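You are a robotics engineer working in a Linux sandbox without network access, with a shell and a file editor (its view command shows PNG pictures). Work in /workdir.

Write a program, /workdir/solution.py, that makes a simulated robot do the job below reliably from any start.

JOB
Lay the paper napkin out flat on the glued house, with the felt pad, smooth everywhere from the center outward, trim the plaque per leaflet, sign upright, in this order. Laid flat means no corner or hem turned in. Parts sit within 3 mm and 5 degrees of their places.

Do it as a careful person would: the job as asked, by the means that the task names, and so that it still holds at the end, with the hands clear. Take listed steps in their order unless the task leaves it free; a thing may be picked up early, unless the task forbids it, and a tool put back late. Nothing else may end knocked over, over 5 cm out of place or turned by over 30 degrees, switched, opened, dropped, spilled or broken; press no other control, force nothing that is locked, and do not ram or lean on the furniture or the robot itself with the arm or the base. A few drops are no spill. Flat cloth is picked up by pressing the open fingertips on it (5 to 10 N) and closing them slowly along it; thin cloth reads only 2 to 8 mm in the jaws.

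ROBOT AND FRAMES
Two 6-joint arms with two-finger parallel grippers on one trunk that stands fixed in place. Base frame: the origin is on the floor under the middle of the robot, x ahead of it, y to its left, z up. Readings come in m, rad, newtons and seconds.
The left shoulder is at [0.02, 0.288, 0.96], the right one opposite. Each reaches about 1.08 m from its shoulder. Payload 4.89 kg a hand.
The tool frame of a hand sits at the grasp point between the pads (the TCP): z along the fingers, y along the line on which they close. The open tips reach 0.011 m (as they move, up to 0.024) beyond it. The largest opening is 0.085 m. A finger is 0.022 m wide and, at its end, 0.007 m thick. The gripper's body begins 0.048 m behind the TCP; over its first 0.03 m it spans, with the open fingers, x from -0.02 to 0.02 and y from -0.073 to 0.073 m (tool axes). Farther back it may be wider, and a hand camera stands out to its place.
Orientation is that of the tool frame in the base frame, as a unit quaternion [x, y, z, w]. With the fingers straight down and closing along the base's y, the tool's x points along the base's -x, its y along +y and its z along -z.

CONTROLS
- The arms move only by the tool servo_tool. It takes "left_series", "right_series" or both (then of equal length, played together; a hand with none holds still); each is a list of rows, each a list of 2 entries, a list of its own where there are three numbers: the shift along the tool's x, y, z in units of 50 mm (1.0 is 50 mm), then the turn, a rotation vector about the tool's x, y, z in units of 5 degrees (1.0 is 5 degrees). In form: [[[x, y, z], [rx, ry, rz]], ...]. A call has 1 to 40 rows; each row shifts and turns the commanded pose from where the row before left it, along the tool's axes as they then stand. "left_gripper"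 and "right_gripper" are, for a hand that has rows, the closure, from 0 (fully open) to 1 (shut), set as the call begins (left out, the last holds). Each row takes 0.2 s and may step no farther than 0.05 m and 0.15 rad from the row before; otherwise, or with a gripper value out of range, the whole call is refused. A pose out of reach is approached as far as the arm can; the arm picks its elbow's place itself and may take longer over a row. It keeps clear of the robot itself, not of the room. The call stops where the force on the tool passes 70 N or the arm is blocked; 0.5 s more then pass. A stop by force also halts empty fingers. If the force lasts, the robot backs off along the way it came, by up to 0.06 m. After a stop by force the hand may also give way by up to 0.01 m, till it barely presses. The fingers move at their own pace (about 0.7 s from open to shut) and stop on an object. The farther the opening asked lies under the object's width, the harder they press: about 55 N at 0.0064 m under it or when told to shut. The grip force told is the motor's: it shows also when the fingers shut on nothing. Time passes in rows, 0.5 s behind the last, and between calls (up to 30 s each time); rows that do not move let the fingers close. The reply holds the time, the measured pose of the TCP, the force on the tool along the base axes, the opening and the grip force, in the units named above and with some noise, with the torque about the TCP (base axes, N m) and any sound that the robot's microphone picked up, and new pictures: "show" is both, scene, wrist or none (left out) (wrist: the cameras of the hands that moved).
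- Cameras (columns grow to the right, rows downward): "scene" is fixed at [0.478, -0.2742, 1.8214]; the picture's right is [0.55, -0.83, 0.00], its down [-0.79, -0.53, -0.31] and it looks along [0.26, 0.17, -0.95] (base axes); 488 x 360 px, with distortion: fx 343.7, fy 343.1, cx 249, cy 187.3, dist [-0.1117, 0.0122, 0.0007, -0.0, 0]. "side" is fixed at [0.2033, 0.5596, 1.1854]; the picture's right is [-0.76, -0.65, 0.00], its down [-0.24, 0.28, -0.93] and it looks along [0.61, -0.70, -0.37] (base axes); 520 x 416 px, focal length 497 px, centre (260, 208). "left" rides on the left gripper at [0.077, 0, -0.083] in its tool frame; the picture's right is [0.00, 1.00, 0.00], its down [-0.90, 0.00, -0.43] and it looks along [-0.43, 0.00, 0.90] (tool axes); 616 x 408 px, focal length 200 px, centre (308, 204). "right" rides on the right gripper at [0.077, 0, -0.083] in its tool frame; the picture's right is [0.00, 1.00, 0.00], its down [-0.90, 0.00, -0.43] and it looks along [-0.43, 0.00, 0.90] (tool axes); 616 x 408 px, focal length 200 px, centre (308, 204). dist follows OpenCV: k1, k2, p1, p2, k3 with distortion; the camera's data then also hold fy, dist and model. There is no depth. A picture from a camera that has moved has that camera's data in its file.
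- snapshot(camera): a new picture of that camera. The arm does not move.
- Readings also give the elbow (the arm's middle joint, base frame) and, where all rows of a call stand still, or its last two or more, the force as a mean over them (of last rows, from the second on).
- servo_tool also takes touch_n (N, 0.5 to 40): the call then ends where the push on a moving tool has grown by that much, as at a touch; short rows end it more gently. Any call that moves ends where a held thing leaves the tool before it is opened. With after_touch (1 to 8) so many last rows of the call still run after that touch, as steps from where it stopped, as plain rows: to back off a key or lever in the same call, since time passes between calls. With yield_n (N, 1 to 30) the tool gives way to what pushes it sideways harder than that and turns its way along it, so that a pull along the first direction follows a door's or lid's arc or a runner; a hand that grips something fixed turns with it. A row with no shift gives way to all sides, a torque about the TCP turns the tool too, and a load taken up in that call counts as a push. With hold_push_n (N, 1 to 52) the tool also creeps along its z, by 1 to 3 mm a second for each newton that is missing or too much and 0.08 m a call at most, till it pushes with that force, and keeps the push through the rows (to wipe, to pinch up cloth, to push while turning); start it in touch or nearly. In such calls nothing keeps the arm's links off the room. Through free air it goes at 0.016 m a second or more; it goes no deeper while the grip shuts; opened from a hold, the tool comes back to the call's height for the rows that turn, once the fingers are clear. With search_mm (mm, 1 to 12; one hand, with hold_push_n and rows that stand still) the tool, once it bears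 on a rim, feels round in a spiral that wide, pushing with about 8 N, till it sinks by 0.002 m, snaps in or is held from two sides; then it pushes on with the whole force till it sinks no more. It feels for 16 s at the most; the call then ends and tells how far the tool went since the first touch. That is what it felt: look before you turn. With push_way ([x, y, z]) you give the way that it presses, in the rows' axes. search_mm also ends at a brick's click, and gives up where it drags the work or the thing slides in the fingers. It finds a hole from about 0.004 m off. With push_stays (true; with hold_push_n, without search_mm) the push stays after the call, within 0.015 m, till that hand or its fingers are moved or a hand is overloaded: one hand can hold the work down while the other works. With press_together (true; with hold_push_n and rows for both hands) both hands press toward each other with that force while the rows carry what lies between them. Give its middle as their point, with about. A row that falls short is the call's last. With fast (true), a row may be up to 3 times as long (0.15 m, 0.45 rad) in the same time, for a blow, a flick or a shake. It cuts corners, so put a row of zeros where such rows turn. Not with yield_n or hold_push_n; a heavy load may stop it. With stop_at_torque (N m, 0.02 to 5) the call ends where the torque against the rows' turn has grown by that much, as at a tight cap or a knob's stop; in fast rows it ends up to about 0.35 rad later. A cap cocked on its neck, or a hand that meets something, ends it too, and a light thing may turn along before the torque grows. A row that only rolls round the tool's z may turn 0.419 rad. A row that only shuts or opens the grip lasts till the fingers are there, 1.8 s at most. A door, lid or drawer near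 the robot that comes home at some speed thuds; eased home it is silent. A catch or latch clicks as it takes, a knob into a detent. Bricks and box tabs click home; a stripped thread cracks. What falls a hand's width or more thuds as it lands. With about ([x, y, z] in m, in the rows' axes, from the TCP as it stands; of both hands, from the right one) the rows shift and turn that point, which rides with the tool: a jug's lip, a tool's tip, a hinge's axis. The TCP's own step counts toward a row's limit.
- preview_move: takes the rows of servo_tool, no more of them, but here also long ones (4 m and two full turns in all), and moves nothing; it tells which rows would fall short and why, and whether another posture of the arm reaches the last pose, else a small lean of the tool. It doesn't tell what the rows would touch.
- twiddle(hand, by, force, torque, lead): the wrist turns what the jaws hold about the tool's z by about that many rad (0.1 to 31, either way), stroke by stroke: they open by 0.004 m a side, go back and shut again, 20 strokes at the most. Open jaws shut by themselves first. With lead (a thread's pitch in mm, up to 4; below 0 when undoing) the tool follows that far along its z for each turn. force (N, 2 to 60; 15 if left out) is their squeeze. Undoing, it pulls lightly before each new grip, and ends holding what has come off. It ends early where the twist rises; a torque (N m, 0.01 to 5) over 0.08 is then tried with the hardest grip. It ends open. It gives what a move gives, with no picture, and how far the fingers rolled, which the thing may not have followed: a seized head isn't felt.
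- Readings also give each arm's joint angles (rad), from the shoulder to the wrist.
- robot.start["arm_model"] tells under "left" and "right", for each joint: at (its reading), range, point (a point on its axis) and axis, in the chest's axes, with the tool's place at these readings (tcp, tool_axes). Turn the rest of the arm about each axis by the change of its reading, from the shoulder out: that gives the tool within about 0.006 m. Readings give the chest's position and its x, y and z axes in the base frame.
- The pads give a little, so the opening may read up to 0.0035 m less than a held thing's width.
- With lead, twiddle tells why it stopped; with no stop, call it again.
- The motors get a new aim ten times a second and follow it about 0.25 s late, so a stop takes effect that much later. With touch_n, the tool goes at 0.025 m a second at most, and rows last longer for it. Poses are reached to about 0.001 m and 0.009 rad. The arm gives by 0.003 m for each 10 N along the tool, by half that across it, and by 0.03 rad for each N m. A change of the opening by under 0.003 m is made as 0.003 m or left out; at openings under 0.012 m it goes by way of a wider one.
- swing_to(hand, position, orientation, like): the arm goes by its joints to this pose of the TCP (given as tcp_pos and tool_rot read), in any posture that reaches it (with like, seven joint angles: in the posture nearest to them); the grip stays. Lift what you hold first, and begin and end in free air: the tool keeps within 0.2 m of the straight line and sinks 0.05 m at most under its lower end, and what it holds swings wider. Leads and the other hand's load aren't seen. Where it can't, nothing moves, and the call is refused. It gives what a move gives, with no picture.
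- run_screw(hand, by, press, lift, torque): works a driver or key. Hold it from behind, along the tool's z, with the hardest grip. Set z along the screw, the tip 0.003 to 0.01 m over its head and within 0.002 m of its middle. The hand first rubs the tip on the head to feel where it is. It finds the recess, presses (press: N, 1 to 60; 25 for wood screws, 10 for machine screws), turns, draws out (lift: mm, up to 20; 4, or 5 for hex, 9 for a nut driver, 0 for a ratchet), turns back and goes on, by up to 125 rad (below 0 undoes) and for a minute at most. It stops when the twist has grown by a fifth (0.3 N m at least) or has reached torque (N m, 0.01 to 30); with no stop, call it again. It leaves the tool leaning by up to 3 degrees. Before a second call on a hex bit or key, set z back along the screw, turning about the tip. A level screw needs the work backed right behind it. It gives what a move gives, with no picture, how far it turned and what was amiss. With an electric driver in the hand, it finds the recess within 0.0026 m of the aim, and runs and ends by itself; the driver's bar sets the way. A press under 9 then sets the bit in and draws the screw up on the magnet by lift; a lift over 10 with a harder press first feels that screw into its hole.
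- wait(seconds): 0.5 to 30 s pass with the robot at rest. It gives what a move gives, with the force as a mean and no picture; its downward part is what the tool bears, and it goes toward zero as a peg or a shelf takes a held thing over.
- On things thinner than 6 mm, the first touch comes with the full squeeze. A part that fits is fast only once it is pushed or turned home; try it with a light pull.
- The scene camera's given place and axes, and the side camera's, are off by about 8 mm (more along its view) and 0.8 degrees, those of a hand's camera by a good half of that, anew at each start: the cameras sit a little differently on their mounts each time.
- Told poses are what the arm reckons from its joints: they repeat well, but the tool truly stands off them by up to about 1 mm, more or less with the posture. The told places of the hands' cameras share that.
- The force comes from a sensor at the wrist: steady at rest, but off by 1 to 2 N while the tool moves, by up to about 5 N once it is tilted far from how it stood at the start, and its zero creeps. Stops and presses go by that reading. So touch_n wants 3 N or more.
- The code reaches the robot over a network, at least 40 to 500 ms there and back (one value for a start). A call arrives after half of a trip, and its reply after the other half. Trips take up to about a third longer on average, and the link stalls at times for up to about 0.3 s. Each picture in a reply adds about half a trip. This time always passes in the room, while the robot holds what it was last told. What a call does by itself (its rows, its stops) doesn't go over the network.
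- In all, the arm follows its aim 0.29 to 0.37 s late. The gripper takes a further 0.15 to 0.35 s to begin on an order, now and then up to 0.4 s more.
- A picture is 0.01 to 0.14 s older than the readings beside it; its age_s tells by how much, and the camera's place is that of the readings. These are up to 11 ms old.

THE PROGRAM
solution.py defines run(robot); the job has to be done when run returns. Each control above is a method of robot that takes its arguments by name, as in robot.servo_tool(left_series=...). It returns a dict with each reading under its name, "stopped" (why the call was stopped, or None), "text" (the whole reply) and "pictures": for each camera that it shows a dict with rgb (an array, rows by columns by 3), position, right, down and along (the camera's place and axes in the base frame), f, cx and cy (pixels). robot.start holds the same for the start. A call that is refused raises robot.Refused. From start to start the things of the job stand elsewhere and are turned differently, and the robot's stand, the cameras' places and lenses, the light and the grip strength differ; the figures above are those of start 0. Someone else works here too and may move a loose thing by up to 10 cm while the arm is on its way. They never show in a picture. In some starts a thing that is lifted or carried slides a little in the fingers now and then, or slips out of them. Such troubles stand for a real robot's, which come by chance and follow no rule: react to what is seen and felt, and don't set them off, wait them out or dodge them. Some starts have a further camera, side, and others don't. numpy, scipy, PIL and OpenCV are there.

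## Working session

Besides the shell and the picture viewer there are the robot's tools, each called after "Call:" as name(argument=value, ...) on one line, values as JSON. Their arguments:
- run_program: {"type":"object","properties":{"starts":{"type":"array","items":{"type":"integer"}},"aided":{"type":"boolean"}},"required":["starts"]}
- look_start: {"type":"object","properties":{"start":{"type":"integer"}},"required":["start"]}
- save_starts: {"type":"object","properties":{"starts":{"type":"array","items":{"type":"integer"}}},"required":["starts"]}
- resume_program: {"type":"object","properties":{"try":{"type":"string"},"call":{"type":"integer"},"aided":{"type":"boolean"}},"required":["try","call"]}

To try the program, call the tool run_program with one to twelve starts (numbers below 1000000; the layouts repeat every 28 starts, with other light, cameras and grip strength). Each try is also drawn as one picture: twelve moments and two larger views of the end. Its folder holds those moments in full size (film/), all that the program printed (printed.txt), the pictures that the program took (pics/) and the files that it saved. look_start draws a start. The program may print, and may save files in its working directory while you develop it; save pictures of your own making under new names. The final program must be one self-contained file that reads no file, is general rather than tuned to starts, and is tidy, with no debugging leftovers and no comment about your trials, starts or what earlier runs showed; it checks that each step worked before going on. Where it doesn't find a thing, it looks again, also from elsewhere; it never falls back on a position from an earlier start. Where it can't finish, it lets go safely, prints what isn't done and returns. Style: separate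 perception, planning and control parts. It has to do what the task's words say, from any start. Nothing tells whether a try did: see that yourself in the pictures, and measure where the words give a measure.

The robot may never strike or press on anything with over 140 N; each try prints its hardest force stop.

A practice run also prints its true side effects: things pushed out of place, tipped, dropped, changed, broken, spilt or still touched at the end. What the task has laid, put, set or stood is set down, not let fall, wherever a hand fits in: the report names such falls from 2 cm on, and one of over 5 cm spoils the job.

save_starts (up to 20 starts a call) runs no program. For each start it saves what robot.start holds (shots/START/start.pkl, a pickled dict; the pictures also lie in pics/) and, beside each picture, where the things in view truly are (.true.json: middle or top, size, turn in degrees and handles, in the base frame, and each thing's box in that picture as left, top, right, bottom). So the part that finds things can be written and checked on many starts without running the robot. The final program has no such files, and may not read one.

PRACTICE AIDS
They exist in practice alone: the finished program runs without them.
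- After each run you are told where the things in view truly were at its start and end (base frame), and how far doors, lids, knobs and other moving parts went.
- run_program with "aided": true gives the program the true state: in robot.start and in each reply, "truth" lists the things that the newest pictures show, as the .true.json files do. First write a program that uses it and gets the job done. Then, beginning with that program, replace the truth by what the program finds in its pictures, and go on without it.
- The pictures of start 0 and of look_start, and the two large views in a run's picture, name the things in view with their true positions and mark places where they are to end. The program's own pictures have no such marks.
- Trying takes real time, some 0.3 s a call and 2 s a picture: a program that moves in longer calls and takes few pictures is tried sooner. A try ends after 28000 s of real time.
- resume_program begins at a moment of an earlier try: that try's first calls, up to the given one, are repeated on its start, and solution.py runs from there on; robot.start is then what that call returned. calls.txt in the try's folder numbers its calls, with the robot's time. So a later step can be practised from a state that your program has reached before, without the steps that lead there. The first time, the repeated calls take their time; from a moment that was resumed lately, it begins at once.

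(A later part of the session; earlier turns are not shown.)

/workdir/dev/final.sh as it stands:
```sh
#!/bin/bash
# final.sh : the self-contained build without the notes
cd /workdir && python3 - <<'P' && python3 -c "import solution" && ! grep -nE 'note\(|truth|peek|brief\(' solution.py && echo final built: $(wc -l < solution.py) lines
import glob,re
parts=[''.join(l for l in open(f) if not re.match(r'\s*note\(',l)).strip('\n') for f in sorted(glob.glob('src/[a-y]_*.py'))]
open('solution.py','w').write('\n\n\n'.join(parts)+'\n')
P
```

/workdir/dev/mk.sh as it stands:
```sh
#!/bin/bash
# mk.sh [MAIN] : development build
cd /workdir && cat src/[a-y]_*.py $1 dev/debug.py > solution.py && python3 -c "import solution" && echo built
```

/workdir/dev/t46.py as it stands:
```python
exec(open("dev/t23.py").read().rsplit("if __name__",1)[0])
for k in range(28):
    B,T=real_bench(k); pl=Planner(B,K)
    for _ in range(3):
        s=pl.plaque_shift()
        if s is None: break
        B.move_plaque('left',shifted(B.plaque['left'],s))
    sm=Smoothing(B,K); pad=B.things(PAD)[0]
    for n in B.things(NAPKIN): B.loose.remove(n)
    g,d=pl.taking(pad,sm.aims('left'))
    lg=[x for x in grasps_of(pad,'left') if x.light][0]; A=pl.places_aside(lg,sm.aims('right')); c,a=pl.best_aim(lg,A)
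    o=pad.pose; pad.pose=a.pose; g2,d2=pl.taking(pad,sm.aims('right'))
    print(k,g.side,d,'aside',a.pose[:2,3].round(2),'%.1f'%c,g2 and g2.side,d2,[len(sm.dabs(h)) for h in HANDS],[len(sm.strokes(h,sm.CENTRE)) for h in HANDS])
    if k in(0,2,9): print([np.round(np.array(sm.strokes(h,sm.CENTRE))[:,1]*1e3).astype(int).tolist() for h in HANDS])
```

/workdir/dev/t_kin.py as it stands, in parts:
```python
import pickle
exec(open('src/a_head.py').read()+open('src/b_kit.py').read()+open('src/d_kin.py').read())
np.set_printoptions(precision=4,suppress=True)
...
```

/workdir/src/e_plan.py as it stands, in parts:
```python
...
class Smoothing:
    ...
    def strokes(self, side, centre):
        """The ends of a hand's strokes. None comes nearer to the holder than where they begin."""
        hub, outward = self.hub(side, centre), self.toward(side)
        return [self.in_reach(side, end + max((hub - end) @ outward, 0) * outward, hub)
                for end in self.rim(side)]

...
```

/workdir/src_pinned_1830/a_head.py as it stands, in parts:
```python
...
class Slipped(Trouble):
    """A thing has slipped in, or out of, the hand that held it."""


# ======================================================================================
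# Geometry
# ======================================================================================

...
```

```bash
cd /workdir; cat src/g_work.py
```

```text
SWEEP = (("left", 0.62, 0.42, 8), ("right", 0.62, -0.12, 8), ("right", 0.76, -0.30, -8),
         ("right", 0.62, -0.48, 8), ("left", 0.76, 0.24, -8), ("left", 0.62, 0.06, 8))
ROUND_VIEWS = ((0.26, 0, 10), (0.20, -90, -5), (0.17, 0, 0), (0.20, 75, 15), (0.24, 170, -15))


class Hands:
    """Finds things on the table, takes them and puts them down."""

    def __init__(self, robot):
        link = Link(robot)
        self.arms = {side: Arm(link, side) for side in HANDS}
        self.bench = self.planner = None

    # ---- Getting about

    def travel(self, arm, goal, opening=None, speed=0.2):
        widest = max(arm.opening, opening or 0)
        for pose in self.planner.route(arm.side, arm.pose, goal, widest, arm.grasp):
            upward = level_distance(pose, arm.pose) < 3 * MM
            arm.move(pose, min(speed, 0.1) if upward else speed, None if upward else opening)
        if opening is not None and abs(arm.opening - opening) > 3 * MM:
            arm.set_opening(opening)

    def park(self, side):
        if distance(self.arms[side].pose, PARKED[side]) > 0.02:
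            self.travel(self.arms[side], PARKED[side])

    def alone(self, side):
        """The arm of a side, with the other one out of its way."""
        self.park(other_hand(side))
        return self.arms[side]

    # ---- Looking

    def sweep(self, attempt):
        """Views of the whole table from high above it, from other places at each attempt."""
        views = []
        for side, x, y, lean in SWEEP:
            position = np.array([x, y, 1.13]) + attempt * np.array([-0.02, 0.05 * (-1) ** attempt, 0])
            self.arms[side].move(camera_at(position, 0, lean), opening=FULL_OPENING)
            views.append(self.arms[side].look())
        return views

    def survey(self):
        """Finds the plaque, learns from it how the cameras sit, and then finds everything else."""
        views, plaque = [], None
        kinematics = {side: arm.kinematics for side, arm in self.arms.items()}
        for attempt in range(3):
            views += self.sweep(attempt)
            plaque = plaque or self.measure_plaque(views)
            if not plaque:
                continue
            worktop = find_worktop(views, plaque["left"])
            found = find_things(views, worktop, plaque["left"])
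            if len(found) == len(LOOSE):
                known = [(BOARD, plaque["left"]), (HOUSE, plaque["left"]), *found]
                self.bench = Bench(plaque, [Thing(*item) for item in found], worktop,
                                   *survey_clutter(views, known, worktop, plaque["left"]))
                self.planner = Planner(self.bench, kinematics)
                note([(t.shape.name[:4], truth_error(t.shape, t.pose)) for t in self.bench.loose])
                return
        raise Trouble(f"{'not all of the kit' if plaque else 'no plaque'} was found")

    def measure_plaque(self, views):
        """The plaque's pose as each hand measures it, or None."""
        own = {side: [view for view in views if view.eye is arm.eye] for side, arm in self.arms.items()}
        for side, arm in self.arms.items():
            arm.eye.wood, arm.eye.error = table_tint(own[side]), np.eye(4)
        for house in sightings(HOUSE, views, WORKSPACE, count=2):
            fits = {side: self.calibrate(self.arms[side], house.pose, own[side]) for side in HANDS}
            if all(fit.support > FOUND for fit in fits.values()):
                return {side: fit.pose for side, fit in fits.items()}
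        return None

    def calibrate(self, arm, plaque, far_views):
        """Looks at the plaque from all round, and fits both its pose and that of the camera."""
        views, arm.eye.error = [], np.eye(4)
        other = self.arms[other_hand(arm.side)]
        if abs(other.pose[1, 3]) < 0.4:
            other.move(PARKED[other.side])
        for height, yaw, lean in ROUND_VIEWS:
            yaw *= -1 if arm.side == "left" else 1
            pose = viewpoint(arm.kinematics, plaque[:3, 3] + HOUSE_TOP * UP, height, yaw, lean)
            if pose is not None:
                arm.move(pose)
                views.append(arm.look())
        house, board = (HOUSE, np.eye(4)), (BOARD, np.eye(4))
        fit = fit_pose([house], plaque, views, searches=(16, 8, 4, 2), calibrate=True)
        fit = fit_pose([house, board], fit.pose, views + far_views, searches=(4, 2, 2), calibrate=True)
        note("calib", arm.side, "%.2f" % fit.support, truth_error(HOUSE, fit.pose))
        return fit

    def look_on(self, point, height, side=None, yaw=0.0, lean=0.0):
        """An arm and its view from above a point; the nearer arm unless one is asked for."""
        first = side or HANDS[int(point[1] < 0.04)]
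        for short, side in itertools.product((1, 0.9, 0.8, 0.7), (first, other_hand(first))):
            pose = viewpoint(self.arms[side].kinematics, point * (short, short, 1), height, yaw, lean)
            if pose is not None:
                arm = self.alone(side)
                self.travel(arm, pose, None if arm.grasp else FULL_OPENING)
                return arm, arm.look()
        raise Trouble("a spot is out of sight")

    def locate(self, thing, side=None):
        """Measures from near by where a thing lies, and gives that view. If need be it is sought."""
        shape, vain = thing.shape, []
        for attempt in range(6):
            expected = thing.pose
            view = self.look_on(expected[:3, 3], 0.20 + 0.02 * attempt, side)[1]
            fits = find_again(shape, [view], self.bench.worktop.near(expected[:3, 3], 0.16),
                              self.bench.solids(but=thing), 1 if thing.upset else 0.7)
            unmoved = fit_pose([(shape, np.eye(4))], expected, [view])
            fit = best_fit([*fits, replace(unmoved, support=0.7 * unmoved.support)])
            doubt = thing.upset or fit.support < FOUND or tilt_of(fit.pose) > 1 or fit.pose[2, 3] > TABLE + MM
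            if doubt and fit.support > 0.15 and shape is not NAPKIN:
                if self.study(thing, fit.pose):
                    return view
            elif fit.support > FOUND:
                pose = nearest_turned([fit.pose @ turn for turn in shape.turns], expected)
                thing.pose, thing.support = read_marking(shape, pose, view), fit.support
                if distance(thing.pose, expected) < 40 * MM:
                    return view
                continue
            vain.append(expected)
            self.search(thing, attempt, vain)
            side = None
        raise Trouble(f"the {shape.name} was not found")

    def study(self, thing, guess):
        """Looks from three sides on a thing that may lie in any way; tells whether it was made out."""
        middle = transform(guess, thing.shape.corners.mean(0))
        views = [self.look_on(middle, 0.19, None, yaw, lean)[1]
                 for yaw, lean in ((-70, 20), (70, 20), (0, 0))]
        fit = find_upset(thing.shape, guess, views, self.bench.worktop.near(middle, 0.1),
                         self.bench.solids(but=thing))
        if fit.support < FOUND:
            return False
        thing.pose, thing.support = fit.pose, fit.support
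        if tilt_of(fit.pose) < 45 and is_upside_down(thing.shape, fit.pose, views[-1]):
            thing.pose = fit.pose @ thing.shape.overturned
        elif tilt_of(fit.pose) < 45:
            thing.pose = read_marking(thing.shape, fit.pose, views[-1])
        return True

    def search(self, thing, attempt, vain):
        """Looks all over the table for a thing, first of all where it hasn't yet been sought in vain."""
        for side in HANDS:
            self.park(side)
        fits = find_again(thing.shape, self.sweep(attempt % 3), self.bench.worktop,
                          self.bench.solids(but=thing))
        for fit in fits:
            fit.support *= 0.7 ** sum(level_distance(fit.pose, pose) < 0.05 for pose in vain)
        fit = best_fit(fits)
        if fit.support > 0.2:
            thing.pose = fit.pose

    def still_there(self, arm, thing):
        """Whether the hand's camera shows the thing where it was. If it does so well, it is measured anew.

        Where views from above have twice borne out what this one doubts, they are believed.
        """
        view = arm.look()
        fit_from = partial(fit_pose, [(thing.shape, np.eye(4))], thing.pose, [view], searches=(10, 5, 2, 2))
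        fit = fit_from()
        if fit.support < FOUND:
            fit = fit_from(blockers=self.bench.above(thing))
        note("there", thing.shape.name, "%.2f" % fit.support, brief(inverse(thing.pose) @ fit.pose), truth_error(thing.shape, fit.pose))
        if fit.support < min(FOUND, thing.support / 2) or distance(fit.pose, thing.pose) > 6 * MM:
            thing.doubted.append(thing.pose)
            return sum(level_distance(pose, thing.pose) < 20 * MM for pose in thing.doubted) > 2
        if fit.support > max(0.5, 0.65 * thing.support):
            thing.pose = read_marking(DISC, fit.pose, view) if thing.shape is DISC else fit.pose
        return True

    def follow_plaque(self, side=None, height=0.21, spot=(0, 0)):
        """Measures the plaque anew from above a spot of it, for it slides easily. Gives pose and view."""
        for higher in (0, 0.03, -0.02, 0.06):
            top = transform(self.bench.plaque["left"], (*spot, HOUSE_TOP))
            arm, view = self.look_on(top, height + higher, side)
            expected = self.bench.plaque[arm.side]
            fit = find_plaque(self.bench.assembly, expected, view, arm.load)
            note("follow", arm.side, "%.2f" % fit.support, brief(inverse(expected) @ fit.pose), truth_error(HOUSE, fit.pose), napkin_truth())
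            if fit.support > FOUND:
                self.bench.move_plaque(arm.side, fit.pose)
                if distance(fit.pose, expected) < 50 * MM:
                    return fit.pose, view
        raise Trouble("the plaque was lost from sight")

    def hover(self, arm, place_of):
        """Brings the thing in hand above the plaque, and measures both anew.

        `place_of` gives the hand's pose there from what is known of them.
        """
        for _ in range(3):
            self.travel(arm, raised(place_of(), HOVER), speed=0.12)
            view, plaque = arm.look(), self.bench.plaque[arm.side]
            self.check_hold(arm, view)
            fit = fit_pose(self.bench.assembly, plaque, [view], searches=(8, 4, 2, 2), blockers=arm.load)
            note("near", "%.2f" % fit.support, brief(inverse(plaque) @ fit.pose))
            if fit.support > 0.3 and distance(fit.pose, plaque) < 4 * MM:
                return
            if distance(self.follow_plaque(arm.side)[0], plaque) < 2 * MM:
                break
        self.travel(arm, raised(place_of(), HOVER), speed=0.12)
        self.check_hold(arm)

    # ---- Taking and putting down

    def persist(self, step, *arguments):
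        """Does a step, and takes it up again when a thing slips."""
        for _ in range(8):
            try:
                return step(*arguments)
            except Slipped as mishap:
                print(f"{mishap}; trying again")
                note("SLIP", mishap)
                self.mind_losses()
        raise Trouble("things keep slipping")

    def mind_losses(self):
        """Notes where a thing has fallen from a hand, and brings that hand clear of it."""
        for arm in self.arms.values():
            if arm.grasp and not arm.holds:
                thing, pose = arm.grasp.thing, arm.load[0][1]
                thing.pose = upright(*pose[:2, 3], self.bench.floor_at(pose[:3, 3]), yaw_of(pose))
                thing.upset = True
                self.let_go(arm, arm.grasp)

    def fetch(self, thing, aims):
        """The arm that has a thing in a grasp that suits one of the aims, after stopovers if need be."""
        for _ in range(12):
            for arm in self.arms.values():
                if arm.grasp and self.planner.best_aim(arm.grasp, aims)[0] < AWKWARD:
                    return arm
                if arm.grasp:
                    self.put_aside(arm, aims)
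            grasp = self.planner.transfer(thing, aims)[1]
            self.locate(thing, grasp and grasp.side)
            ease = np.inf if thing.misses > 1 else self.planner.ease(thing)
            if ease > TIGHT and self.drag_free(thing, ease - 3):
                continue
            if thing.toppled:
                self.stand_up(thing, aims)
            else:
                grasp, direct = self.planner.taking(thing, aims)
                note("fetch", thing.shape.name, grasp and (grasp.side, grasp.grip, "lean %.0f" % np.degrees(np.arcsin(-grasp.tool[2, 0]))), "" if direct else "via")
                if not grasp:
                    self.drag_free(thing)
                elif self.take(grasp) and direct:
                    return self.arms[grasp.side]
        raise Trouble(f"the {thing.shape.name} could not be taken")

    def take(self, grasp):
        """Takes a thing and lifts it a little. False if it has moved or wasn't caught."""
        arm, thing, blocked = self.alone(grasp.side), grasp.thing, False
        above = max(thing.shape.height, np.ptp(thing.shape.corners @ grasp.up)) + (12 - grasp.grip.tips) * MM
        self.travel(arm, grasp.over(thing.pose, above), grasp.opening, 0.15)
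        if self.still_there(arm, thing):
            arm.move(grasp.over(thing.pose, above - 6 * MM), 0.03)
            arm.feel_to(thing.pose @ grasp.tool, 6, 0.025)
            blocked = distance(arm.pose, thing.pose @ grasp.tool) > 4 * MM
            if not blocked and self.still_there(arm, thing) and self.grip(arm, grasp):
                thing.origin = thing.pose if thing.origin is None else thing.origin
                thing.misses, thing.tried, thing.doubted = 0, [], []
                arm.rise(15 * MM, 0.05)
                self.check_hold(arm)
                return True
        self.let_go(arm, grasp)
        if blocked:
            note("BLOCKED", thing.shape.name)
            thing.misses += 1
            thing.tried.append(thing.pose @ grasp.tool)
            for other in self.bench.loose:
                if other is not thing and level_distance(other.pose, thing.pose) < 0.15:
                    self.locate(other)
        return False

    def drag_free(self, thing, limit=np.inf):
        """Slides a hemmed-in thing with the fingertips on top of it; tells whether there was a way."""
        plan = self.planner.drag(thing, limit)
        if plan:
            side, (start, end), opening = plan
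            note("DRAG", thing.shape.name, side, (end - start)[:3, 3] / MM)
            self.slide(self.alone(side), (start, end), opening, 4)
            thing.origin = thing.pose if thing.origin is None else thing.origin
            thing.pose, thing.misses, thing.upset = shifted(thing.pose, (end - start)[:3, 3]), 0, True
            thing.tried.append(end)
        return bool(plan)

    def stand_up(self, thing, aims):
        """Lifts a toppled thing and passes it to the other hand, which sets it down upright."""
        plan = self.planner.handover(thing, self.planner.liftings(thing))
        if not plan:
            self.drag_free(thing)
        elif self.take(plan[0]):
            first = plan[0]
            giver, taker = self.arms[first.side], self.arms[other_hand(first.side)]
            self.meet(*plan)
            if is_upside_down(*giver.load[0], taker.look(), giver.pose):
                taker.move(backed(taker.pose, STANDOFF))
                self.park(taker.side)
                first.turn_over()
                plan = self.planner.handover(thing, [(0, first)])
                if plan:
                    self.meet(*plan)
            self.put_aside(self.pass_on(giver, taker, plan[1]) if plan else giver, aims)

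    def meet(self, first, second, pose):
        """Brings the thing to where it is passed, and the other hand before it."""
        note("pass", first.side, first.grip.x, second.grip.x, pose[:3, 3] / MM)
        giver, taker = self.arms[first.side], self.arms[second.side]
        self.travel(giver, pose @ first.tool, speed=0.1)
        self.travel(taker, backed(pose @ second.tool, STANDOFF), second.opening, 0.15)
        taker.move(backed(giver.load[0][1] @ second.tool, 40 * MM), 0.05)

    def pass_on(self, giver, taker, grasp):
        """Gives the arm that has the thing afterwards; the other one is brought clear."""
        goal = giver.load[0][1] @ grasp.tool
        if not taker.feel_to(goal, 6, 0.025):
            taker.set_opening(0)
        taker.grasp = grasp
        note("passed", taker.opening, feel(taker, goal), giver.opening)
        keeper, spare = (taker, giver) if taker.holds else (giver, taker)
        width, spare.grasp = spare.grasp.width, None
        spare.set_opening(width + RELEASE)
        spare.move(backed(spare.pose, STANDOFF), 0.05)
        self.park(spare.side)
        return keeper

    def grip(self, arm, grasp):
        """Shuts the fingers. In a light grasp they then have to come to rest on the pad's rim."""
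        if not grasp.light:
            arm.set_opening(0)
        elif arm.close_gently(grasp.width):
            grasp.width = arm.opening
            arm.press(3, 1.6)
        else:
            return False
        note("grip", arm.opening, arm.squeeze, feel(arm, grasp.thing.pose @ grasp.tool))
        grasp.tool = inverse(grasp.thing.pose) @ arm.pose
        arm.grasp = grasp
        return arm.holds and (arm.holds_lightly or not grasp.light)

    def check_hold(self, arm, view=None):
        """Measures how the thing sits in the fingers, from a new view unless one is given."""
        view, grasp = view or arm.look(), arm.grasp
        alike = [(shape, pose) for shape, pose in self.bench.solids(arm.side, but=grasp.thing)
                 if shape is grasp.thing.shape]
        fit = fit_held(grasp.thing.shape, view.tool @ inverse(grasp.tool), view, alike)
        note("  true", truth_error(grasp.thing.shape, fit.pose))
        if fit.support > FOUND:
            grasp.tool = inverse(fit.pose) @ view.tool

    def let_go(self, arm, grasp):
        arm.grasp = None
        arm.set_opening(min(grasp.opening, max(arm.opening, grasp.width) + RELEASE))
        arm.rise(HOVER)

    def set_down(self, arm, aims):
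        """Sets the thing in hand on the table, at the aim that suits its grasp best and proves free."""
        grasp = arm.grasp
        while True:
            cost, aim = self.planner.best_aim(grasp, aims)
            if cost == np.inf:
                raise Trouble(f"there is nowhere to put the {grasp.thing.shape.name}")
            self.travel(arm, raised(aim.pose @ grasp.tool, HOVER), speed=0.12)
            self.check_hold(arm)
            arm.feel_to(raised(aim.pose @ grasp.tool, 6 * MM), 6, 0.025)
            if distance(arm.pose, aim.pose @ grasp.tool) < 16 * MM:
                break
            arm.rise(HOVER)
            aims = [other for other in aims if distance(other.pose, aim.pose) > 30 * MM]
        arm.feel_to(raised(aim.pose @ grasp.tool, -10 * MM), 4)
        grasp.thing.pose, grasp.thing.upset = aim.pose, tilt_of(aim.pose) > 1
        self.let_go(arm, grasp)

    def put_aside(self, arm, aims=()):
        """Sets the thing in hand on the table, where it can be taken again for one of the aims."""
        self.set_down(arm, self.planner.places_aside(arm.grasp, aims))

    def slide(self, arm, poses, opening, force):
        """Moves a thing under two fingertips that go through some poses."""
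        self.lay_fingers(arm, poses[0], opening, force)
        for pose in poses[1:]:
            goal = raised(pose, arm.pose[2, 3] - pose[2, 3])
            arm.press_along(force, arm.rows_to(goal, 0.005, turn=0.05) + [STILL])
            note("slide", feel(arm, pose))
        arm.rise(HOVER, 0.05)

    def lay_fingers(self, arm, pose, opening, force, **options):
        """Presses the spread fingertips on a thing. The sensor's zero shifts with the hand's tilt."""
        self.travel(arm, raised(pose, HOVER), opening, 0.15)
        arm.move(raised(pose, 7 * MM), 0.05, within=1 * MM)
        arm.play([STILL] * 3)
        zero = arm.reading("ft_force")[2]
        if not arm.feel_to(raised(pose, -10 * MM), 3):
            raise Trouble("the fingertips meet nothing")
        arm.press(max(force + zero, 1), 1.0, **options)
        note("fingers %.1f" % zero, feel(arm, pose))

    def withdraw(self):
        """Lowers whatever is still held till it rests, lets it go, and brings both hands clear."""
        for arm in self.arms.values() if self.planner else ():
            grasp = arm.grasp
            with suppress(Trouble):
                if grasp and grasp.thing.shape is not NAPKIN:
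                    self.put_aside(arm)
            with suppress(Trouble):
                if arm.grasp:
                    arm.grasp = None
                    arm.feel_to(raised(arm.pose, TABLE - arm.pose[2, 3]), 4, 0.025)
                    self.let_go(arm, grasp)
            with suppress(Trouble):
                self.park(arm.side)
```

```bash
cd /workdir; cat src/i_trim.py src/j_run.py; cat dev/x_10.py; cat dev/debug.py
```

```text
class Trimmer:
    """Pushes the trimmings onto their pegs."""

    def __init__(self, hands):
        self.hands, self.bench, self.planner = hands, hands.bench, hands.planner

    def aims(self, place, side="left"):
        return aims_at(place.shape, self.bench.plaque[side] @ place.pose)

    def fill(self, place):
        """Fills a place, and any earlier one that its part has left."""
        for _ in range(6):
            place_now = next(other for other in PLACES if other not in self.bench.fitted)
            thing = min(self.bench.things(place_now.shape), key=lambda thing: (
                not thing.upset, self.planner.transfer(thing, self.aims(place_now))[0]))
            side = self.hands.persist(self.push_on, thing, place_now)
            if side:
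                self.bench.loose.remove(thing)
                self.bench.fitted.append(place_now)
                self.review(side)
            if len(self.bench.fitted) > PLACES.index(place):
                return
        raise Trouble(f"the {place_now.shape.name} doesn't go into its place")

    def review(self, side):
        """Looks whether all fitted parts sit; one that doesn't in two near views is loose again."""
        doubts = dict.fromkeys(reversed(self.bench.fitted), 0)
        while doubts:
            place = next(iter(doubts))
            height = (0.22, 0.18)[doubts[place]]
            plaque, view = self.hands.follow_plaque(side, height, 0.6 * place.pose[:2, 3])
            doubts[place] += 1
            doubts = {other: count for other, count in doubts.items()
                      if not sits(other, plaque, view, self.bench.fitted)}
            if doubts.get(place) == 2:
                note("ASTRAY", place.shape.name)
                del doubts[place]
                self.bench.fitted.remove(place)
                self.bench.loose.append(Thing(place.shape, plaque @ place.pose, upset=True))

    def push_on(self, thing, place):
        """Gives the side of the hand that got the part home, or None if it has to be taken anew."""
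        arm = self.hands.fetch(thing, self.aims(place))
        for _ in range(2):
            cost, aim = self.planner.best_aim(arm.grasp, self.aims(place, arm.side))
            if cost == np.inf:
                break
            if self.insert(arm, place, aim.pose):
                thing.pose, thing.upset = self.bench.plaque[arm.side] @ place.pose, True
                self.hands.let_go(arm, arm.grasp)
                return arm.side if self.press_home(arm, place) else None
            arm.rise(HOVER, 0.04)
            self.hands.check_hold(arm, self.hands.follow_plaque(arm.side)[1])
        self.hands.put_aside(arm, self.aims(place))
        return None

    def hand_at(self, arm, pose, planned):
        """The pose of the hand when the part in it has a pose on the plaque, turned about as planned."""
        aims = aims_at(arm.grasp.thing.shape, self.bench.plaque[arm.side] @ pose)
        return nearest_turned([aim.pose for aim in aims], planned) @ arm.grasp.tool

    def insert(self, arm, place, planned):
        """Lowers the part in hand onto its pegs and presses it home; tells whether it went."""
        way_in = partial(self.hand_at, arm, self.planner.way_in(place), planned)
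        self.hands.hover(arm, way_in)
        seat, beside = self.hand_at(arm, place.pose, planned), way_in()
        arm.move(raised(beside, HOVER - 4 * MM), 0.03, within=1 * MM)
        if arm.feel_to(raised(beside, 17 * MM), 4, 0.012):
            note("bump", feel(arm, seat))
            return False
        arm.move(raised(seat, 16 * MM), 0.02, within=0.5 * MM)
        arm.feel_to(seat, 4)
        note("touch", feel(arm, seat))
        for search, slack in (({}, 3 * MM), ({"search_mm": 4}, 5.5 * MM)):
            arm.press(12, 1.6, **search)
            note("press", search, feel(arm, seat))
            if arm.pose[2, 3] < seat[2, 3] + slack:
                arm.press(3, 1.0)
                return True
        return False

    def press_home(self, arm, place):
        """Presses on a part with the shut fingers; tells whether its top is then as low as it should be."""
        pose = self.planner.pressing(arm.side, place, arm.pose)
        self.hands.travel(arm, raised(pose, 13 * MM), 0.0, 0.1)
        if arm.feel_to(raised(pose, -4 * MM), 4, 0.012):
            arm.press(10, 1.0)
        excess = arm.pose[2, 3] - pose[2, 3]
        note("home", feel(arm, pose))
        arm.rise(HOVER)
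        return abs(excess) < 2.5 * MM


def run(robot):
    """Does the steps of the job in their order, and tells which are left if one of them fails."""
    hands = Hands(robot)
    left = ["laying the napkin", "smoothing it", *(f"fitting the {place.shape.name}" for place in PLACES)]
    try:
        hands.survey()
        paperer, trimmer = Paperer(hands), Trimmer(hands)
        steps = [paperer.lay, paperer.smooth, *(partial(trimmer.fill, place) for place in PLACES)]
        for step in steps:
            step()
            left.pop(0)
    except Trouble as trouble:
        print(f"Stopped: {trouble}. Not done: {', '.join(left)}.")
        note("TROUBLE", trouble)
    else:
        if paperer.lies_within(10 * MM, 10):
            print("The napkin is laid and smoothed, and the plaque is trimmed.")
        else:
            print("The plaque is trimmed. Not done: the napkin doesn't look quite flat and in its place.")
    hands.withdraw()
def setup(robot):
    link=Link(robot); H=Hands.__new__(Hands); H.arms={}
    for side in HANDS:
        a=Arm.__new__(Arm); a.link,a.side,a.grasp=link,side,None
        a.kinematics=Kinematics(MODEL[side],np.array([0,0,.9601])); H.arms[side]=a
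        a.eye=Eye(inverse(a.pose)@camera_pose(robot.snapshot(camera=side)['pictures'][side]))
    print(peek(1)); P=truth_pose(TRUTH['plaque'])
    H.bench=Bench({h:P for h in HANDS},[Thing(NAPKIN,P),Thing(PAD,upright(.7,.5,TABLE))],WORKSPACE,np.array([[2.,2,.8]]),np.array([[.7,0]]))
    H.planner=Planner(H.bench,{s:a.kinematics for s,a in H.arms.items()})
    return H,Paperer(H)
def run(robot):
    H,pp=setup(robot); P=H.bench.plaque['left']; holder,arm=H.arms['left'],H.arms['right']
    def look(tag):
        for cam in ('left','right'): cv2.imwrite('%s_%s.png'%(tag,cam),robot.snapshot(camera=cam)['pictures'][cam]['rgb'][...,::-1])
        print(tag,peek(1),*['%s tip%s F%s'%(a.side[0],transform(inverse(P)@a.pose,tip_reach(a.opening)*UP)*1e3,np.array(a.reading('ft_force'))) for a in H.arms.values()])
    look('a')
    holder.set_opening(.05); look('b'); holder.set_opening(.03); look('c')
    holder.rise(.012,.03); look('d')
    holder.set_opening(.085); look('e')
    holder.move(raised(backed(holder.pose,.03),.007),.03); look('f')
import pickle
np.set_printoptions(precision=1,suppress=True,linewidth=200)
SPY=[0]; TRUTH={}; LOG=[]; CLOCK=[0]; NOTES=open('notes.txt','w')
NAMES={'chimney':CHIMNEY,'roof slat':SLAT,'flat tree':TREE,'star':STAR,'snowflake disc':DISC,'noel sign':SIGN,'felt pad':PAD,'plaque':HOUSE,'paper napkin':NAPKIN}
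def note(*a): print('%4.0f p%d'%(CLOCK[0],len(LOG)),*a,file=NOTES,flush=True)
def brief(d): return '(%.1f %.1f %.1f | %.1f %.1f %.1f)'%(*d[:3,3]*1e3,*np.degrees(turn_of(d)))
def truth_pose(t):
    sh=NAMES[t['name']]
    if sh is NAPKIN:
        C=np.array(t['own_corners']); d=C[1]+C[2]-C[0]-C[3]; yaw=np.degrees(np.arctan2(d[1],d[0]))
        return upright(*C[:,:2].mean(0),C[:,2].min(),yaw)@upright(0,0.030)
    off=(sh.outline.max(0)+sh.outline.min(0))/2 if sh is not HOUSE else np.zeros(2)
    return upright(*t['centre'][:2],t['foot_top_z'][0],t['yaw'])@upright(*-off)
def truth_error(shape,pose):
    T=[t for t in TRUTH.get('now',[]) if NAMES.get(t['name']) is shape]
    if not T: return ''
    t=min(T,key=lambda t:distance(truth_pose(t),pose)); d=inverse(truth_pose(t))@pose; per=360/shape.symmetry
    return '[%.1f %.1f %.1f yaw%.1f tilt%s]'%(*(pose-truth_pose(t))[:3,3]*1e3,(yaw_of(d)+per/2)%per-per/2,t.get('tilt'))
def truth_place(shape,place):
    return truth_error(shape,truth_pose(TRUTH['plaque'])@place) if 'plaque' in TRUTH else ''
def napkin_truth():
    T=[t for t in TRUTH.get('now',[]) if t['name']=='paper napkin']
    if not T or 'plaque' not in TRUTH: return ''
    t=T[0]; P=truth_pose(TRUTH['plaque']); Q=transform(inverse(P),t['own_corners'])*1e3; d=inverse(P)@truth_pose(t)
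    return 'nap d%s rot%.0f L%s z%s top%.0f open%s'%(d[:2,3]*1e3,yaw_of(d),np.round(np.linalg.norm(Q-np.roll(Q,-1,0),axis=1)-108).astype(int),np.round(Q[:,2]-38).astype(int),t['top_z']*1e3-778,t['lies_open'])
def feel(arm,seat):
    r=arm.link.readings; snd=[l for l in r['text'].split('\n') if 'sound' in l or 'click' in l or 'heard' in l]
    return '%s rot%.1f F%s %s'%((arm.pose-seat)[:3,3]*1e3,angle_between(arm.pose,seat),np.array(arm.reading('ft_force')),snd or '')
class Spy:
    def __init__(s,r): SPY[0]=s; s.r=r; s.start=r.start; s.Refused=r.Refused; s.see(r.start)
    def see(s,r):
        if r.get('truth'):
            TRUTH['now']=r['truth']
            for t in r['truth']:
                if t['name']=='plaque': TRUTH['plaque']=t
        CLOCK[0]=r.get('clock',CLOCK[0]); return r
    def snapshot(s,**k): return s.see(s.r.snapshot(**k))
    def servo_tool(s,**k):
        r=s.see(s.r.servo_tool(**k))
        if r['stopped'] and 'as much as' not in r['stopped']: note('STOP',r['stopped'])
        if 'thud' in r['text']: note('THUD')
        return r
_look=Arm.look
def look(self):
    v=_look(self); LOG.append(dict(side=self.side,rgb=cv2.imencode('.png',v.rgb.astype(np.uint8))[1],told=v.told,f=v.focal,c=v.centre,opening=v.opening,truth=(TRUTH.get('now') or [])+[TRUTH['plaque']]*('plaque' in TRUTH),eye=self.eye.__dict__,
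        held=self.grasp and (self.grasp.thing.shape.name,self.grasp.tool.copy()))); return v
Arm.look=look
_run=run
def run(robot):
    try: _run(Spy(robot))
    finally: pickle.dump(LOG,open('log.pkl','wb'))
def peek(do):
    if not do: return ''
    for cam in ('scene','left','right'):
        SPY[0].snapshot(camera=cam); s=napkin_truth()
        if s: return s
    return ''
```

```bash
cd /workdir; python3 - <<'P'
s=open('src/a_head.py').read()
s=s.replace('''    """A thing has slipped in, or out of, the hand that held it."""
''','''    """A thing has slipped in, or out of, the hand that held it."""


class Blocked(Trouble):
    """An arm was stopped by a force that it wasn't feeling for."""
''')
open('src/a_head.py','w').write(s)
s=open('dev/t46.py').read()
s=s.replace("np.array(sm.strokes(h,sm.CENTRE))[:,1]","np.array(sm.strokes(h,sm.CENTRE))")
open('dev/t46.py','w').write(s)
P
dev/mk.sh; head -20 dev/t23.py; time python3 dev/t46.py
```

```text
built
exec(open('dev/t7.py').read().split("if __name__")[0])
def note(*a): pass
def scatter(k,rng,sh):
    """a random fall of a part on the way to its place"""
    B,T=real_bench(k); pl=Planner(B,K)
    for _ in range(3):
        s=pl.plaque_shift()
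        if s is None: break
        B.move_plaque('left',shifted(B.plaque['left'],s))
    idx=rng.choice([i for i,p in enumerate(PLACES) if p.shape is sh])
    for p in PLACES[:idx]: B.loose.remove(B.things(p.shape)[0]); B.fitted.append(p)
    th=B.things(sh)[0]; goal=B.plaque['left']@PLACES[idx].pose; old=th.pose
    for _ in range(200):
        u=rng.uniform(0,1)**1.5; xy=old[:2,3]+u*(goal-old)[:2,3]+rng.normal(0,.015,2)
        rest=sh.rests[rng.integers(1,len(sh.rests))] if sh in (SLAT,CHIMNEY) and rng.random()<.8 else np.eye(4)
        z=B.floor_at([*xy,0]); th.pose=upright(*xy,z,rng.uniform(-180,180))@rest
        pts=B.tops(but=th); pts=pts[pts[:,2]>z+.002]; c=sh.corners
        if gaps(np.array([[c.min(0)-[0,0,0],c.max(0)]]),th.pose,np.vstack([at_height(pts[:,:2],z+.005)])).min()>0: break
    th.upset=True
    return B,pl,th,PLACES[idx],z
0 left True aside [0.69 0.15] 0.0 right True [19, 2] [7, 8]
[[[-43, -12], [-43, -41], [-43, 18], [-43, -71], [-29, 34], [-14, -71], [-14, 50]], [[43, -12], [43, -41], [43, 18], [43, -71], [29, 34], [15, -71], [15, 50], [15, 66]]]
1 left True aside [0.67 0.21] 0.0 right True [21, 0] [8, 7]
2 left True aside [0.7  0.23] 0.0 right True [20, 1] [9, 6]
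[[[0, 66], [14, 50], [-14, 50], [29, 34], [-29, 34], [43, 18], [-43, 18], [-43, -4], [43, -4]], [[-14, -71], [14, -71], [43, -71], [-43, -71], [43, -41], [-43, -41]]]
3 left True aside [0.68 0.21] 0.0 right True [21, 0] [8, 7]
4 left True aside [0.67 0.2 ] 0.0 right True [21, 0] [8, 7]
5 left True aside [0.68 0.21] 0.0 right True [21, 0] [8, 7]
6 left True aside [ 0.68 -0.16] 0.0 right True [21, 0] [8, 7]
7 left True aside [0.75 0.11] 0.0 right True [16, 5] [8, 7]
8 left True aside [0.67 0.19] 0.0 right True [21, 0] [8, 7]
9 left True aside [0.67 0.19] 0.0 right True [20, 1] [8, 7]
[[[-14, -71], [14, -71], [43, -71], [-43, -71], [43, -41], [-43, -41], [43, -20], [-43, -20]], [[0, 66], [14, 50], [-14, 50], [-29, 34], [29, 34], [-43, 18], [43, 18]]]
10 left True aside [0.68 0.21] 0.1 right True [20, 1] [8, 7]
11 left True aside [0.69 0.15] 0.0 right True [21, 0] [7, 8]
12 left True aside [0.67 0.19] 0.1 right True [21, 0] [8, 7]
13 left True aside [0.68 0.19] 0.1 right True [21, 0] [8, 7]
14 left True aside [0.75 0.17] 0.0 right True [19, 2] [7, 8]
15 left True aside [0.73 0.18] 0.0 right True [19, 2] [7, 8]
16 left True aside [0.67 0.21] 0.0 right True [21, 0] [8, 7]
17 left True aside [0.68 0.17] 0.0 right True [21, 0] [8, 7]
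18 left True aside [0.68 0.19] 0.0 right True [21, 0] [8, 7]
19 left True aside [0.67 0.2 ] 0.0 right True [21, 0] [8, 7]
20 left True aside [0.67 0.2 ] 0.0 right True [21, 0] [8, 7]
21 left True aside [0.67 0.21] 0.0 right True [20, 1] [8, 7]
22 left True aside [0.67 0.19] 0.0 right True [21, 0] [8, 7]
23 left True aside [0.68 0.18] 0.0 right True [21, 0] [8, 7]
24 left True aside [0.69 0.16] 0.0 right True [21, 0] [8, 7]
25 left True aside [0.68 0.18] 0.0 right True [19, 2] [7, 8]
26 left True aside [0.67 0.18] 0.0 right True [20, 1] [7, 8]
27 left True aside [ 0.67 -0.17] 0.0 right True [21, 0] [8, 7]
real	0m16.644s
user	0m16.521s
sys	0m0.184s
```

```bash
cd /workdir; cat notes.txt | head -30; ls runs | tail -20; diff <(cat src_pinned_1830/e_plan.py) src/e_plan.py | head -150
```

```text
097_start220
097_start221
097_start222
097_start223
098_start219
099_start213
100_start212
101_start212
102_start240
102_start241
102_start242
102_start243
102_start244
102_start245
102_start246
102_start247
102_start248
102_start249
102_start250
102_start251
571c571
<     """Where the pad goes on the house. Each hand smooths the half on its side while the other holds."""
---
>     """Where the pad goes on the house. Each hand rubs the half on its side while the other holds."""
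573a574,577
>     APART = 43 * MM  # the least distance from there to the fingertips of the holder
>     # How far the pad's middle keeps to its side. The right hand's holder has to stand farther in,
>     # for the border of the half that has been rubbed is drawn in and would hook onto its fingers.
>     ASIDE = {"left": 8 * MM, "right": 15 * MM}
594c598,609
<     def rim(self, side, spacing=30 * MM):
---
>     def hand_for(self, spot):
>         """The left hand goes first, and takes all spots that it reaches."""
>         left, right = (self.spare_reach(hand, spot) for hand in HANDS)
>         return "left" if left > min(1 * MM, right) else "right"
> 
>     def dabs(self, side):
>         """A hand's spots in rings round the centre that pat the napkin down, the innermost first."""
>         ends = along_outline(self.RIM, 50 * MM) - self.CENTRE
>         spots = self.CENTRE + sorted([0 * ends[0], *0.5 * ends, *0.92 * ends], key=np.linalg.norm)
>         return [self.in_reach(side, spot) for spot in spots if self.hand_for(spot) == side]
> 
>     def rim(self, side):
597c612
<         for end in along_outline(self.RIM, spacing):
---
>         for end in along_outline(self.RIM, 30 * MM):
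599,601c614,615
<             nearer = self.spare_reach(side, end) > self.spare_reach(other_hand(side), end)
<             if aside > 10 * MM or (aside >= -10 * MM and nearer):
<                 ends.append(end + max(6 * MM - aside, 0) * outward)
---
>             if aside > 10 * MM or (aside >= -10 * MM and self.hand_for(end) == side):
>                 ends.append(end)
604,617c618,631
<     def dabs(self, side, centre):
<         """A hand's spots in rings round the napkin's centre that pat it down, the innermost first."""
<         ends = self.rim(side, 50 * MM) - centre
<         spots = centre + sorted([0 * centre, *0.5 * ends, *0.92 * ends], key=np.linalg.norm)
<         return [self.in_reach(side, spot) for spot in spots]
< 
<     def strokes(self, side):
<         """The ends of a hand's strokes from the centre."""
<         return [self.in_reach(side, end) for end in self.rim(side)]
< 
<     def in_reach(self, side, spot):
<         """The spot, or the first on the way from it to the centre that a hand reaches."""
<         way = np.linspace(spot, self.CENTRE, 60)
<         return next((spot for spot in way if self.spare_reach(side, spot) > 1 * MM), self.CENTRE)
---
>     def hub(self, side, centre):
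>         """Where a hand's strokes begin, with the pad over the napkin's centre."""
>         return centre + self.ASIDE[side] * self.toward(side)
> 
>     def strokes(self, side, centre):
>         """The ends of a hand's strokes. None comes nearer to the holder than where they begin."""
>         hub, outward = self.hub(side, centre), self.toward(side)
>         return [self.in_reach(side, end + max((hub - end) @ outward, 0) * outward, hub)
>                 for end in self.rim(side)]
> 
>     def in_reach(self, side, spot, hub=CENTRE):
>         """The spot, or the first on the way from it to the hub that a hand reaches."""
>         way = np.linspace(spot, hub, 60)
>         return next((spot for spot in way if self.spare_reach(side, spot) > 1 * MM), hub)
622,626c636,637
<     def holding(self, side, centre):
<         """The pose and the opening of a hand that lies low on its side, its fingertips on the napkin.
< 
<         They stand well inside the napkin's border, as told by where its centre lies.
<         """
---
>     def holding(self, side, hub):
>         """The pose and the opening of a hand that lies low on its side, its fingertips on the napkin."""
628,629c639,640
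<         along, opening = ((0, -14 * MM), 68 * MM) if abs(outward[0]) > 0.5 else ((0, 0), 44 * MM)
<         spot = np.append(centre + along + 38 * MM * outward, HOUSE_TOP)
---
>         along, opening = ((0, -8 * MM), 56 * MM) if abs(outward[0]) > 0.5 else ((0, 0), 44 * MM)
>         spot = np.append(hub + along + self.APART * outward, HOUSE_TOP)
```

```bash
cd /workdir; dev/final.sh; diff final_2135.py solution.py; awk 'length>110' solution.py
```

```text
final built: 2541 lines
29a30,33
> class Blocked(Trouble):
>     """An arm was stopped by a force that it wasn't feeling for."""
> 
> 
1553a1558,1561
>     APART = 43 * MM  # the least distance from there to the fingertips of the holder
>     # How far the pad's middle keeps to its side. The right hand's holder has to stand farther in,
>     # for the border of the half that has been rubbed is drawn in and would hook onto its fingers.
>     ASIDE = {"left": 8 * MM, "right": 15 * MM}
1574,1575c1582,1585
<     def dabs(self, side):
<         """A hand's spots in rings round the centre that pat the napkin down, the innermost first.
---
>     def hand_for(self, spot):
>         """The left hand goes first, and takes all spots that it reaches."""
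>         left, right = (self.spare_reach(hand, spot) for hand in HANDS)
>         return "left" if left > min(1 * MM, right) else "right"
1577,1578c1587,1588
<         The left hand goes first and takes all that it reaches.
<         """
---
>     def dabs(self, side):
>         """A hand's spots in rings round the centre that pat the napkin down, the innermost first."""
1581,1585c1591
< 
<         def patter(spot):
<             left, right = (self.spare_reach(hand, spot) for hand in HANDS)
<             return "left" if left > min(1 * MM, right) else "right"
<         return [self.in_reach(side, spot) for spot in spots if patter(spot) == side]
---
>         return [self.in_reach(side, spot) for spot in spots if self.hand_for(spot) == side]
1592,1593c1598
<             nearer = self.spare_reach(side, end) > self.spare_reach(other_hand(side), end)
<             if aside > 10 * MM or (aside >= -10 * MM and nearer):
---
>             if aside > 10 * MM or (aside >= -10 * MM and self.hand_for(end) == side):
1597,1601c1602,1604
<     def strokes(self, side, centre):
<         """A hand's strokes from the napkin's centre, each as start and end. They keep off the holder."""
<         outward = self.toward(side)
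<         ends = [end + max(9 * MM - (end - centre) @ outward, 0) * outward for end in self.rim(side)]
<         return [(centre + 5 * MM * outward, self.in_reach(side, end)) for end in ends]
---
>     def hub(self, side, centre):
>         """Where a hand's strokes begin, with the pad over the napkin's centre."""
>         return centre + self.ASIDE[side] * self.toward(side)
1603,1606c1606,1615
<     def in_reach(self, side, spot):
<         """The spot, or the first on the way from it to the centre that a hand reaches."""
<         way = np.linspace(spot, self.CENTRE, 60)
<         return next((spot for spot in way if self.spare_reach(side, spot) > 1 * MM), self.CENTRE)
---
>     def strokes(self, side, centre):
>         """The ends of a hand's strokes. None comes nearer to the holder than where they begin."""
>         hub, outward = self.hub(side, centre), self.toward(side)
>         return [self.in_reach(side, end + max((hub - end) @ outward, 0) * outward, hub)
>                 for end in self.rim(side)]
> 
>     def in_reach(self, side, spot, hub=CENTRE):
>         """The spot, or the first on the way from it to the hub that a hand reaches."""
>         way = np.linspace(spot, hub, 60)
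>         return next((spot for spot in way if self.spare_reach(side, spot) > 1 * MM), hub)
1611,1615c1620,1621
<     def holding(self, side, centre):
<         """The pose and the opening of a hand that lies low on its side, its fingertips on the napkin.
< 
<         They stand well inside the napkin's border, which might hook onto them, as told by its centre.
<         """
---
>     def holding(self, side, hub):
>         """The pose and the opening of a hand that lies low on its side, its fingertips on the napkin."""
1618c1624
<         spot = np.append(centre + along + 38 * MM * outward, HOUSE_TOP)
---
>         spot = np.append(hub + along + self.APART * outward, HOUSE_TOP)
1713c1719
<                 raise Trouble(f"the {self.side} arm was stopped: {stopped}")
---
>                 raise Blocked(f"the {self.side} arm was stopped: {stopped}")
1760,1761c1766,1768
<         """Presses straight down."""
<         self.press_along(force, [STILL] * round(seconds / ROW_TIME), **options)
---
>         """Presses straight down. A jolt ends that early, with the hand backed off."""
>         with suppress(Blocked):
>             self.press_along(force, [STILL] * round(seconds / ROW_TIME), **options)
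2254c2261
<             with self.pinned(holder, self.plan.CENTRE):
---
>             with self.pinned(holder, self.plan.hub(arm.side, self.plan.CENTRE)):
2267c2274
<             self.stand_by(holder, self.plan.CENTRE)
---
>             self.stand_by(holder, self.plan.hub(arm.side, self.plan.CENTRE))
2288c2295
<     def stand_by(self, holder, centre):
---
>     def stand_by(self, holder, hub):
2290c2297
<         pose, opening = self.plan.holding(holder.side, centre)
---
>         pose, opening = self.plan.holding(holder.side, hub)
2296c2303
<     def pinned(self, holder, centre):
---
>     def pinned(self, holder, hub):
2298c2305
<         off = self.stand_by(holder, centre)
---
>         off = self.stand_by(holder, hub)
2300c2307
<             self.hands.lay_fingers(holder, *self.plan.holding(holder.side, centre), HOLD, push_stays=True)
---
>             self.hands.lay_fingers(holder, *self.plan.holding(holder.side, hub), HOLD, push_stays=True)
2398,2399c2405,2406
<     def rub(self, arm, strokes):
<         """Does the strokes while the other hand keeps the napkin from sliding.
---
>     def rub(self, arm, ends):
>         """Strokes from the centre to each end while the other hand keeps the napkin from sliding.
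2403a2411
>         hub = self.plan.hub(arm.side, self.centre)
2406,2410c2414,2418
<         with self.pinned(holder, self.centre):
<             while strokes:
<                 self.stroke(arm, *strokes[0])
<                 strokes.pop(0)
<             self.touch_down(arm, self.hand_at(arm, self.centre + 10 * MM * outward), 15 * MM, PAT)
---
>         with self.pinned(holder, hub):
>             while ends:
>                 self.stroke(arm, hub, ends[0])
>                 ends.pop(0)
>             self.touch_down(arm, self.hand_at(arm, hub + 5 * MM * outward), 15 * MM, PAT)
```

```bash
cd /workdir; cat dev/t48.py; sed -n 1,140p src/b_kit.py
```

```text
exec(open('dev/t45.py').read().split("if __name__=='__main__':\n    B,pl")[0])
for run,c0,cs in (('097_start219',45,(94,)),('097_start213',45,(108,)),('097_start212',45,(89,241))):
    B,pl,get=picbench(run); F=sorted(glob.glob('/workdir/runs/%s/pics/*.png'%run)); at=lambda c:get([k for k,f in enumerate(F) if '/%03d_'%c in f][0])
    v=at(c0); n=B.things(NAPKIN)[0]; f=best_fit(find_again(NAPKIN,[v],B.worktop.near(n.pose[:3,3],.16),B.solids(but=n),.7)); pr=Print(v,f.pose)
    for c in cs:
        v=at(c); P=find_plaque(B.assembly,B.plaque[v.side],v,[]).pose; top=raised(P,HOUSE_TOP); g=pr.find(v,top); L=inverse(top)@g.pose
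        print(run,c,P[:2,3],round(yaw_of(P),1),L[:2,3]*1e3,yaw_of(L),g.support,pr.compare(v,g.pose))
    sm=Smoothing(B,K); print(np.round(np.array(sm.strokes('left'))*1e3).tolist())

# ======================================================================================
# The kit, as the leaflet draws it, and the hand
# ======================================================================================

TABLE = 0.740
BOARD_TOP = 18 * MM
HOUSE_TOP = 38 * MM
PEG_HEIGHT = 8 * MM


def polygon(*corners):
    return np.array(corners, float) * MM


def rectangle(length, width):
    x, y = length / 2, width / 2
    return polygon((-x, -y), (x, -y), (x, y), (-x, y))


def mirrored(*right_half):
    """A polygon from its right half, listed from the bottom up."""
    return polygon(*right_half, *[(-x, y) for x, y in reversed(right_half) if x])


def rosette(radii, count):
    angles = np.pi / 2 + 2 * np.pi * np.arange(count) / count
    return np.resize(radii, count)[:, None] * np.column_stack([np.cos(angles), np.sin(angles)]) * MM


@dataclass(frozen=True, eq=False)
class Shape:
    """A prism on its own xy plane that looks the same after `symmetry` turns about z."""
    name: str
    outline: np.ndarray
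    height: float
    colour: str
    symmetry: int = 1
    base: float = 0.0

    @property
    def radius(self):
        return np.linalg.norm(self.outline, axis=1).max()

    @property
    def corners(self):
        return np.vstack([at_height(self.outline, self.base), at_height(self.outline, self.height)])

    @property
    def turns(self):
        return [upright(yaw=360 * k / self.symmetry) for k in range(self.symmetry)]

    @property
    def overturned(self):
        """The turn that swaps its top and bottom and keeps a mirrored outline."""
        return pose_of(self.height * UP, turned([0, np.pi, 0]))

    @cached_property
    def rests(self):
        """Its poses on a floor: upright, toppled onto each long side with its length along x, overturned."""
        rests = [np.eye(4)]
        hull = cv2.approxPolyDP(cv2.convexHull(np.float32(self.outline / MM)), 1, True)[:, 0] * MM
        for a, b in zip(hull, np.roll(hull, -1, axis=0)):
            if np.linalg.norm(b - a) > 40 * MM and self.height > 10 * MM:
                along = np.append(unit(b - a), 0)
                axes = np.array([along, -UP, np.cross(UP, along)])
                low, high = np.percentile(self.corners @ axes.T, (0, 100), axis=0)
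                rests.append(pose_of(-low - (high - low) / 2 * (1 - UP), axes))
        return [*rests, self.overturned]

    @cached_property
    def top(self):
        """Points all over its top."""
        steps = np.arange(-self.radius, self.radius, max(4 * MM, self.radius / 25))
        grid = np.stack(np.meshgrid(steps, steps), axis=-1).reshape(-1, 2)
        inner = grid[outline_distance(self.outline, grid) < 0]
        return at_height(np.vstack([inner, along_outline(self.outline, 3 * MM)]), self.height)

    @cached_property
    def sides(self):
        """Points round its sides, at heights where fingers meet them."""
        rim = along_outline(self.outline, 1.5 * MM)
        return np.vstack([at_height(rim, z) for z in (max(self.base, 4 * MM), self.height)])

    def upper_side(self, pose):
        """Points all over what shows of it from above when it has a pose."""
        levels = [1] if tilt_of(pose) < 10 else np.linspace(0, 1, 8)
        return transform(pose, np.vstack([self.top * (1, 1, level) for level in levels]))


GABLE = mirrored((54, -84), (54, 24), (0, 84))
BOARD = Shape("board", rectangle(268.5, 278.5), BOARD_TOP, "board")
HOUSE = Shape("house", GABLE, HOUSE_TOP, "white", base=BOARD_TOP)
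NAPKIN = Shape("napkin", GABLE, 0.5 * MM, "checked")
PAD = Shape("felt pad", mirrored((21.5, -13.5), (23.5, -11.5), (23.5, 11.5), (21.5, 13.5)),
            37.5 * MM, "teal", 2, base=5.5 * MM)  # its handle, which stands on the felt
CHIMNEY = Shape("chimney", polygon((11, -38.5), (11, 38.5), (-11, 38.5), (-11, -14.5)),
                30 * MM, "red")
SLAT = Shape("roof slat", mirrored((42, -7), (57.5, 7)), 32 * MM, "dark")
TREE = Shape("tree", mirrored((8, -41), (8, -23), (25, -23), (11.5, 0), (19, 0), (8, 19), (13, 19),
                              (0, 41)), 26 * MM, "green")
STAR = Shape("star", rosette((26, 13), 10), 20 * MM, "gold", 5)
DISC = Shape("snowflake disc", rosette((21,), 36), 20 * MM, "blue", 6)
SIGN = Shape("sign", rectangle(100, 26), 20 * MM, "cream")
HOLES = {CHIMNEY: polygon((0, -4.5), (0, 22)), SLAT: polygon((-26, 0), (26, 0)),
         TREE: polygon((0, -11), (0, 12)), STAR: polygon((0, 0)), DISC: polygon((0, 0)),
         SIGN: polygon((-25, 0), (25, 0))}  # for the pegs
LETTERS = (polygon((-33, -8), (-33, 8), (-21, -8), (-21, 8)),
           polygon((-7.5, 8.5), (-13, 6), (-14.5, 0), (-13, -6), (-7.5, -8.5), (-2, -6), (-0.5, 0),
                   (-2, 6), (-7.5, 8.5)),
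           polygon((17, 8), (7.5, 8), (7.5, 0), (14, 0), (7.5, 0), (7.5, -8), (17, -8)),
           polygon((26, 8), (26, -8), (36, -8)))


@dataclass(frozen=True, eq=False)
class Place:
    """Where a trimming belongs on the plaque, whose y points to the roof's ridge."""
    shape: Shape
    pose: np.ndarray


PLACES = [Place(shape, upright(x * MM, y * MM, BOARD_TOP, yaw)) for shape, x, y, yaw in (
    (CHIMNEY, 47.1, 93, 0), (SLAT, 34.8, 62.5, -48), (SLAT, -34.8, 62.5, 48), (TREE, 102, -51, 0),
    (TREE, -102, -51, 0), (DISC, 104, 98, 0), (STAR, -95, 98, 0), (SIGN, 0, -120, 0))]  # in order
LOOSE = (NAPKIN, PAD, CHIMNEY, STAR, DISC, SLAT, SLAT, TREE, TREE, SIGN)  # the plainest first


@dataclass(frozen=True)
class Grip:
    """A way to take a thing, in its own axes and in millimetres."""
    x: float
    y: float
    yaw: float    # of the direction square to the line on which the fingers close
    width: float
    tips: float   # how high above its bottom the fingers end
    cost: float = 0.0


PINCH = Grip(0, 70, 90, 1.6, 0)
RIM_GRIP = Grip(0, 0, 0, 28, 5.1)  # the fingertips bear on the rim of the pad's felt
```

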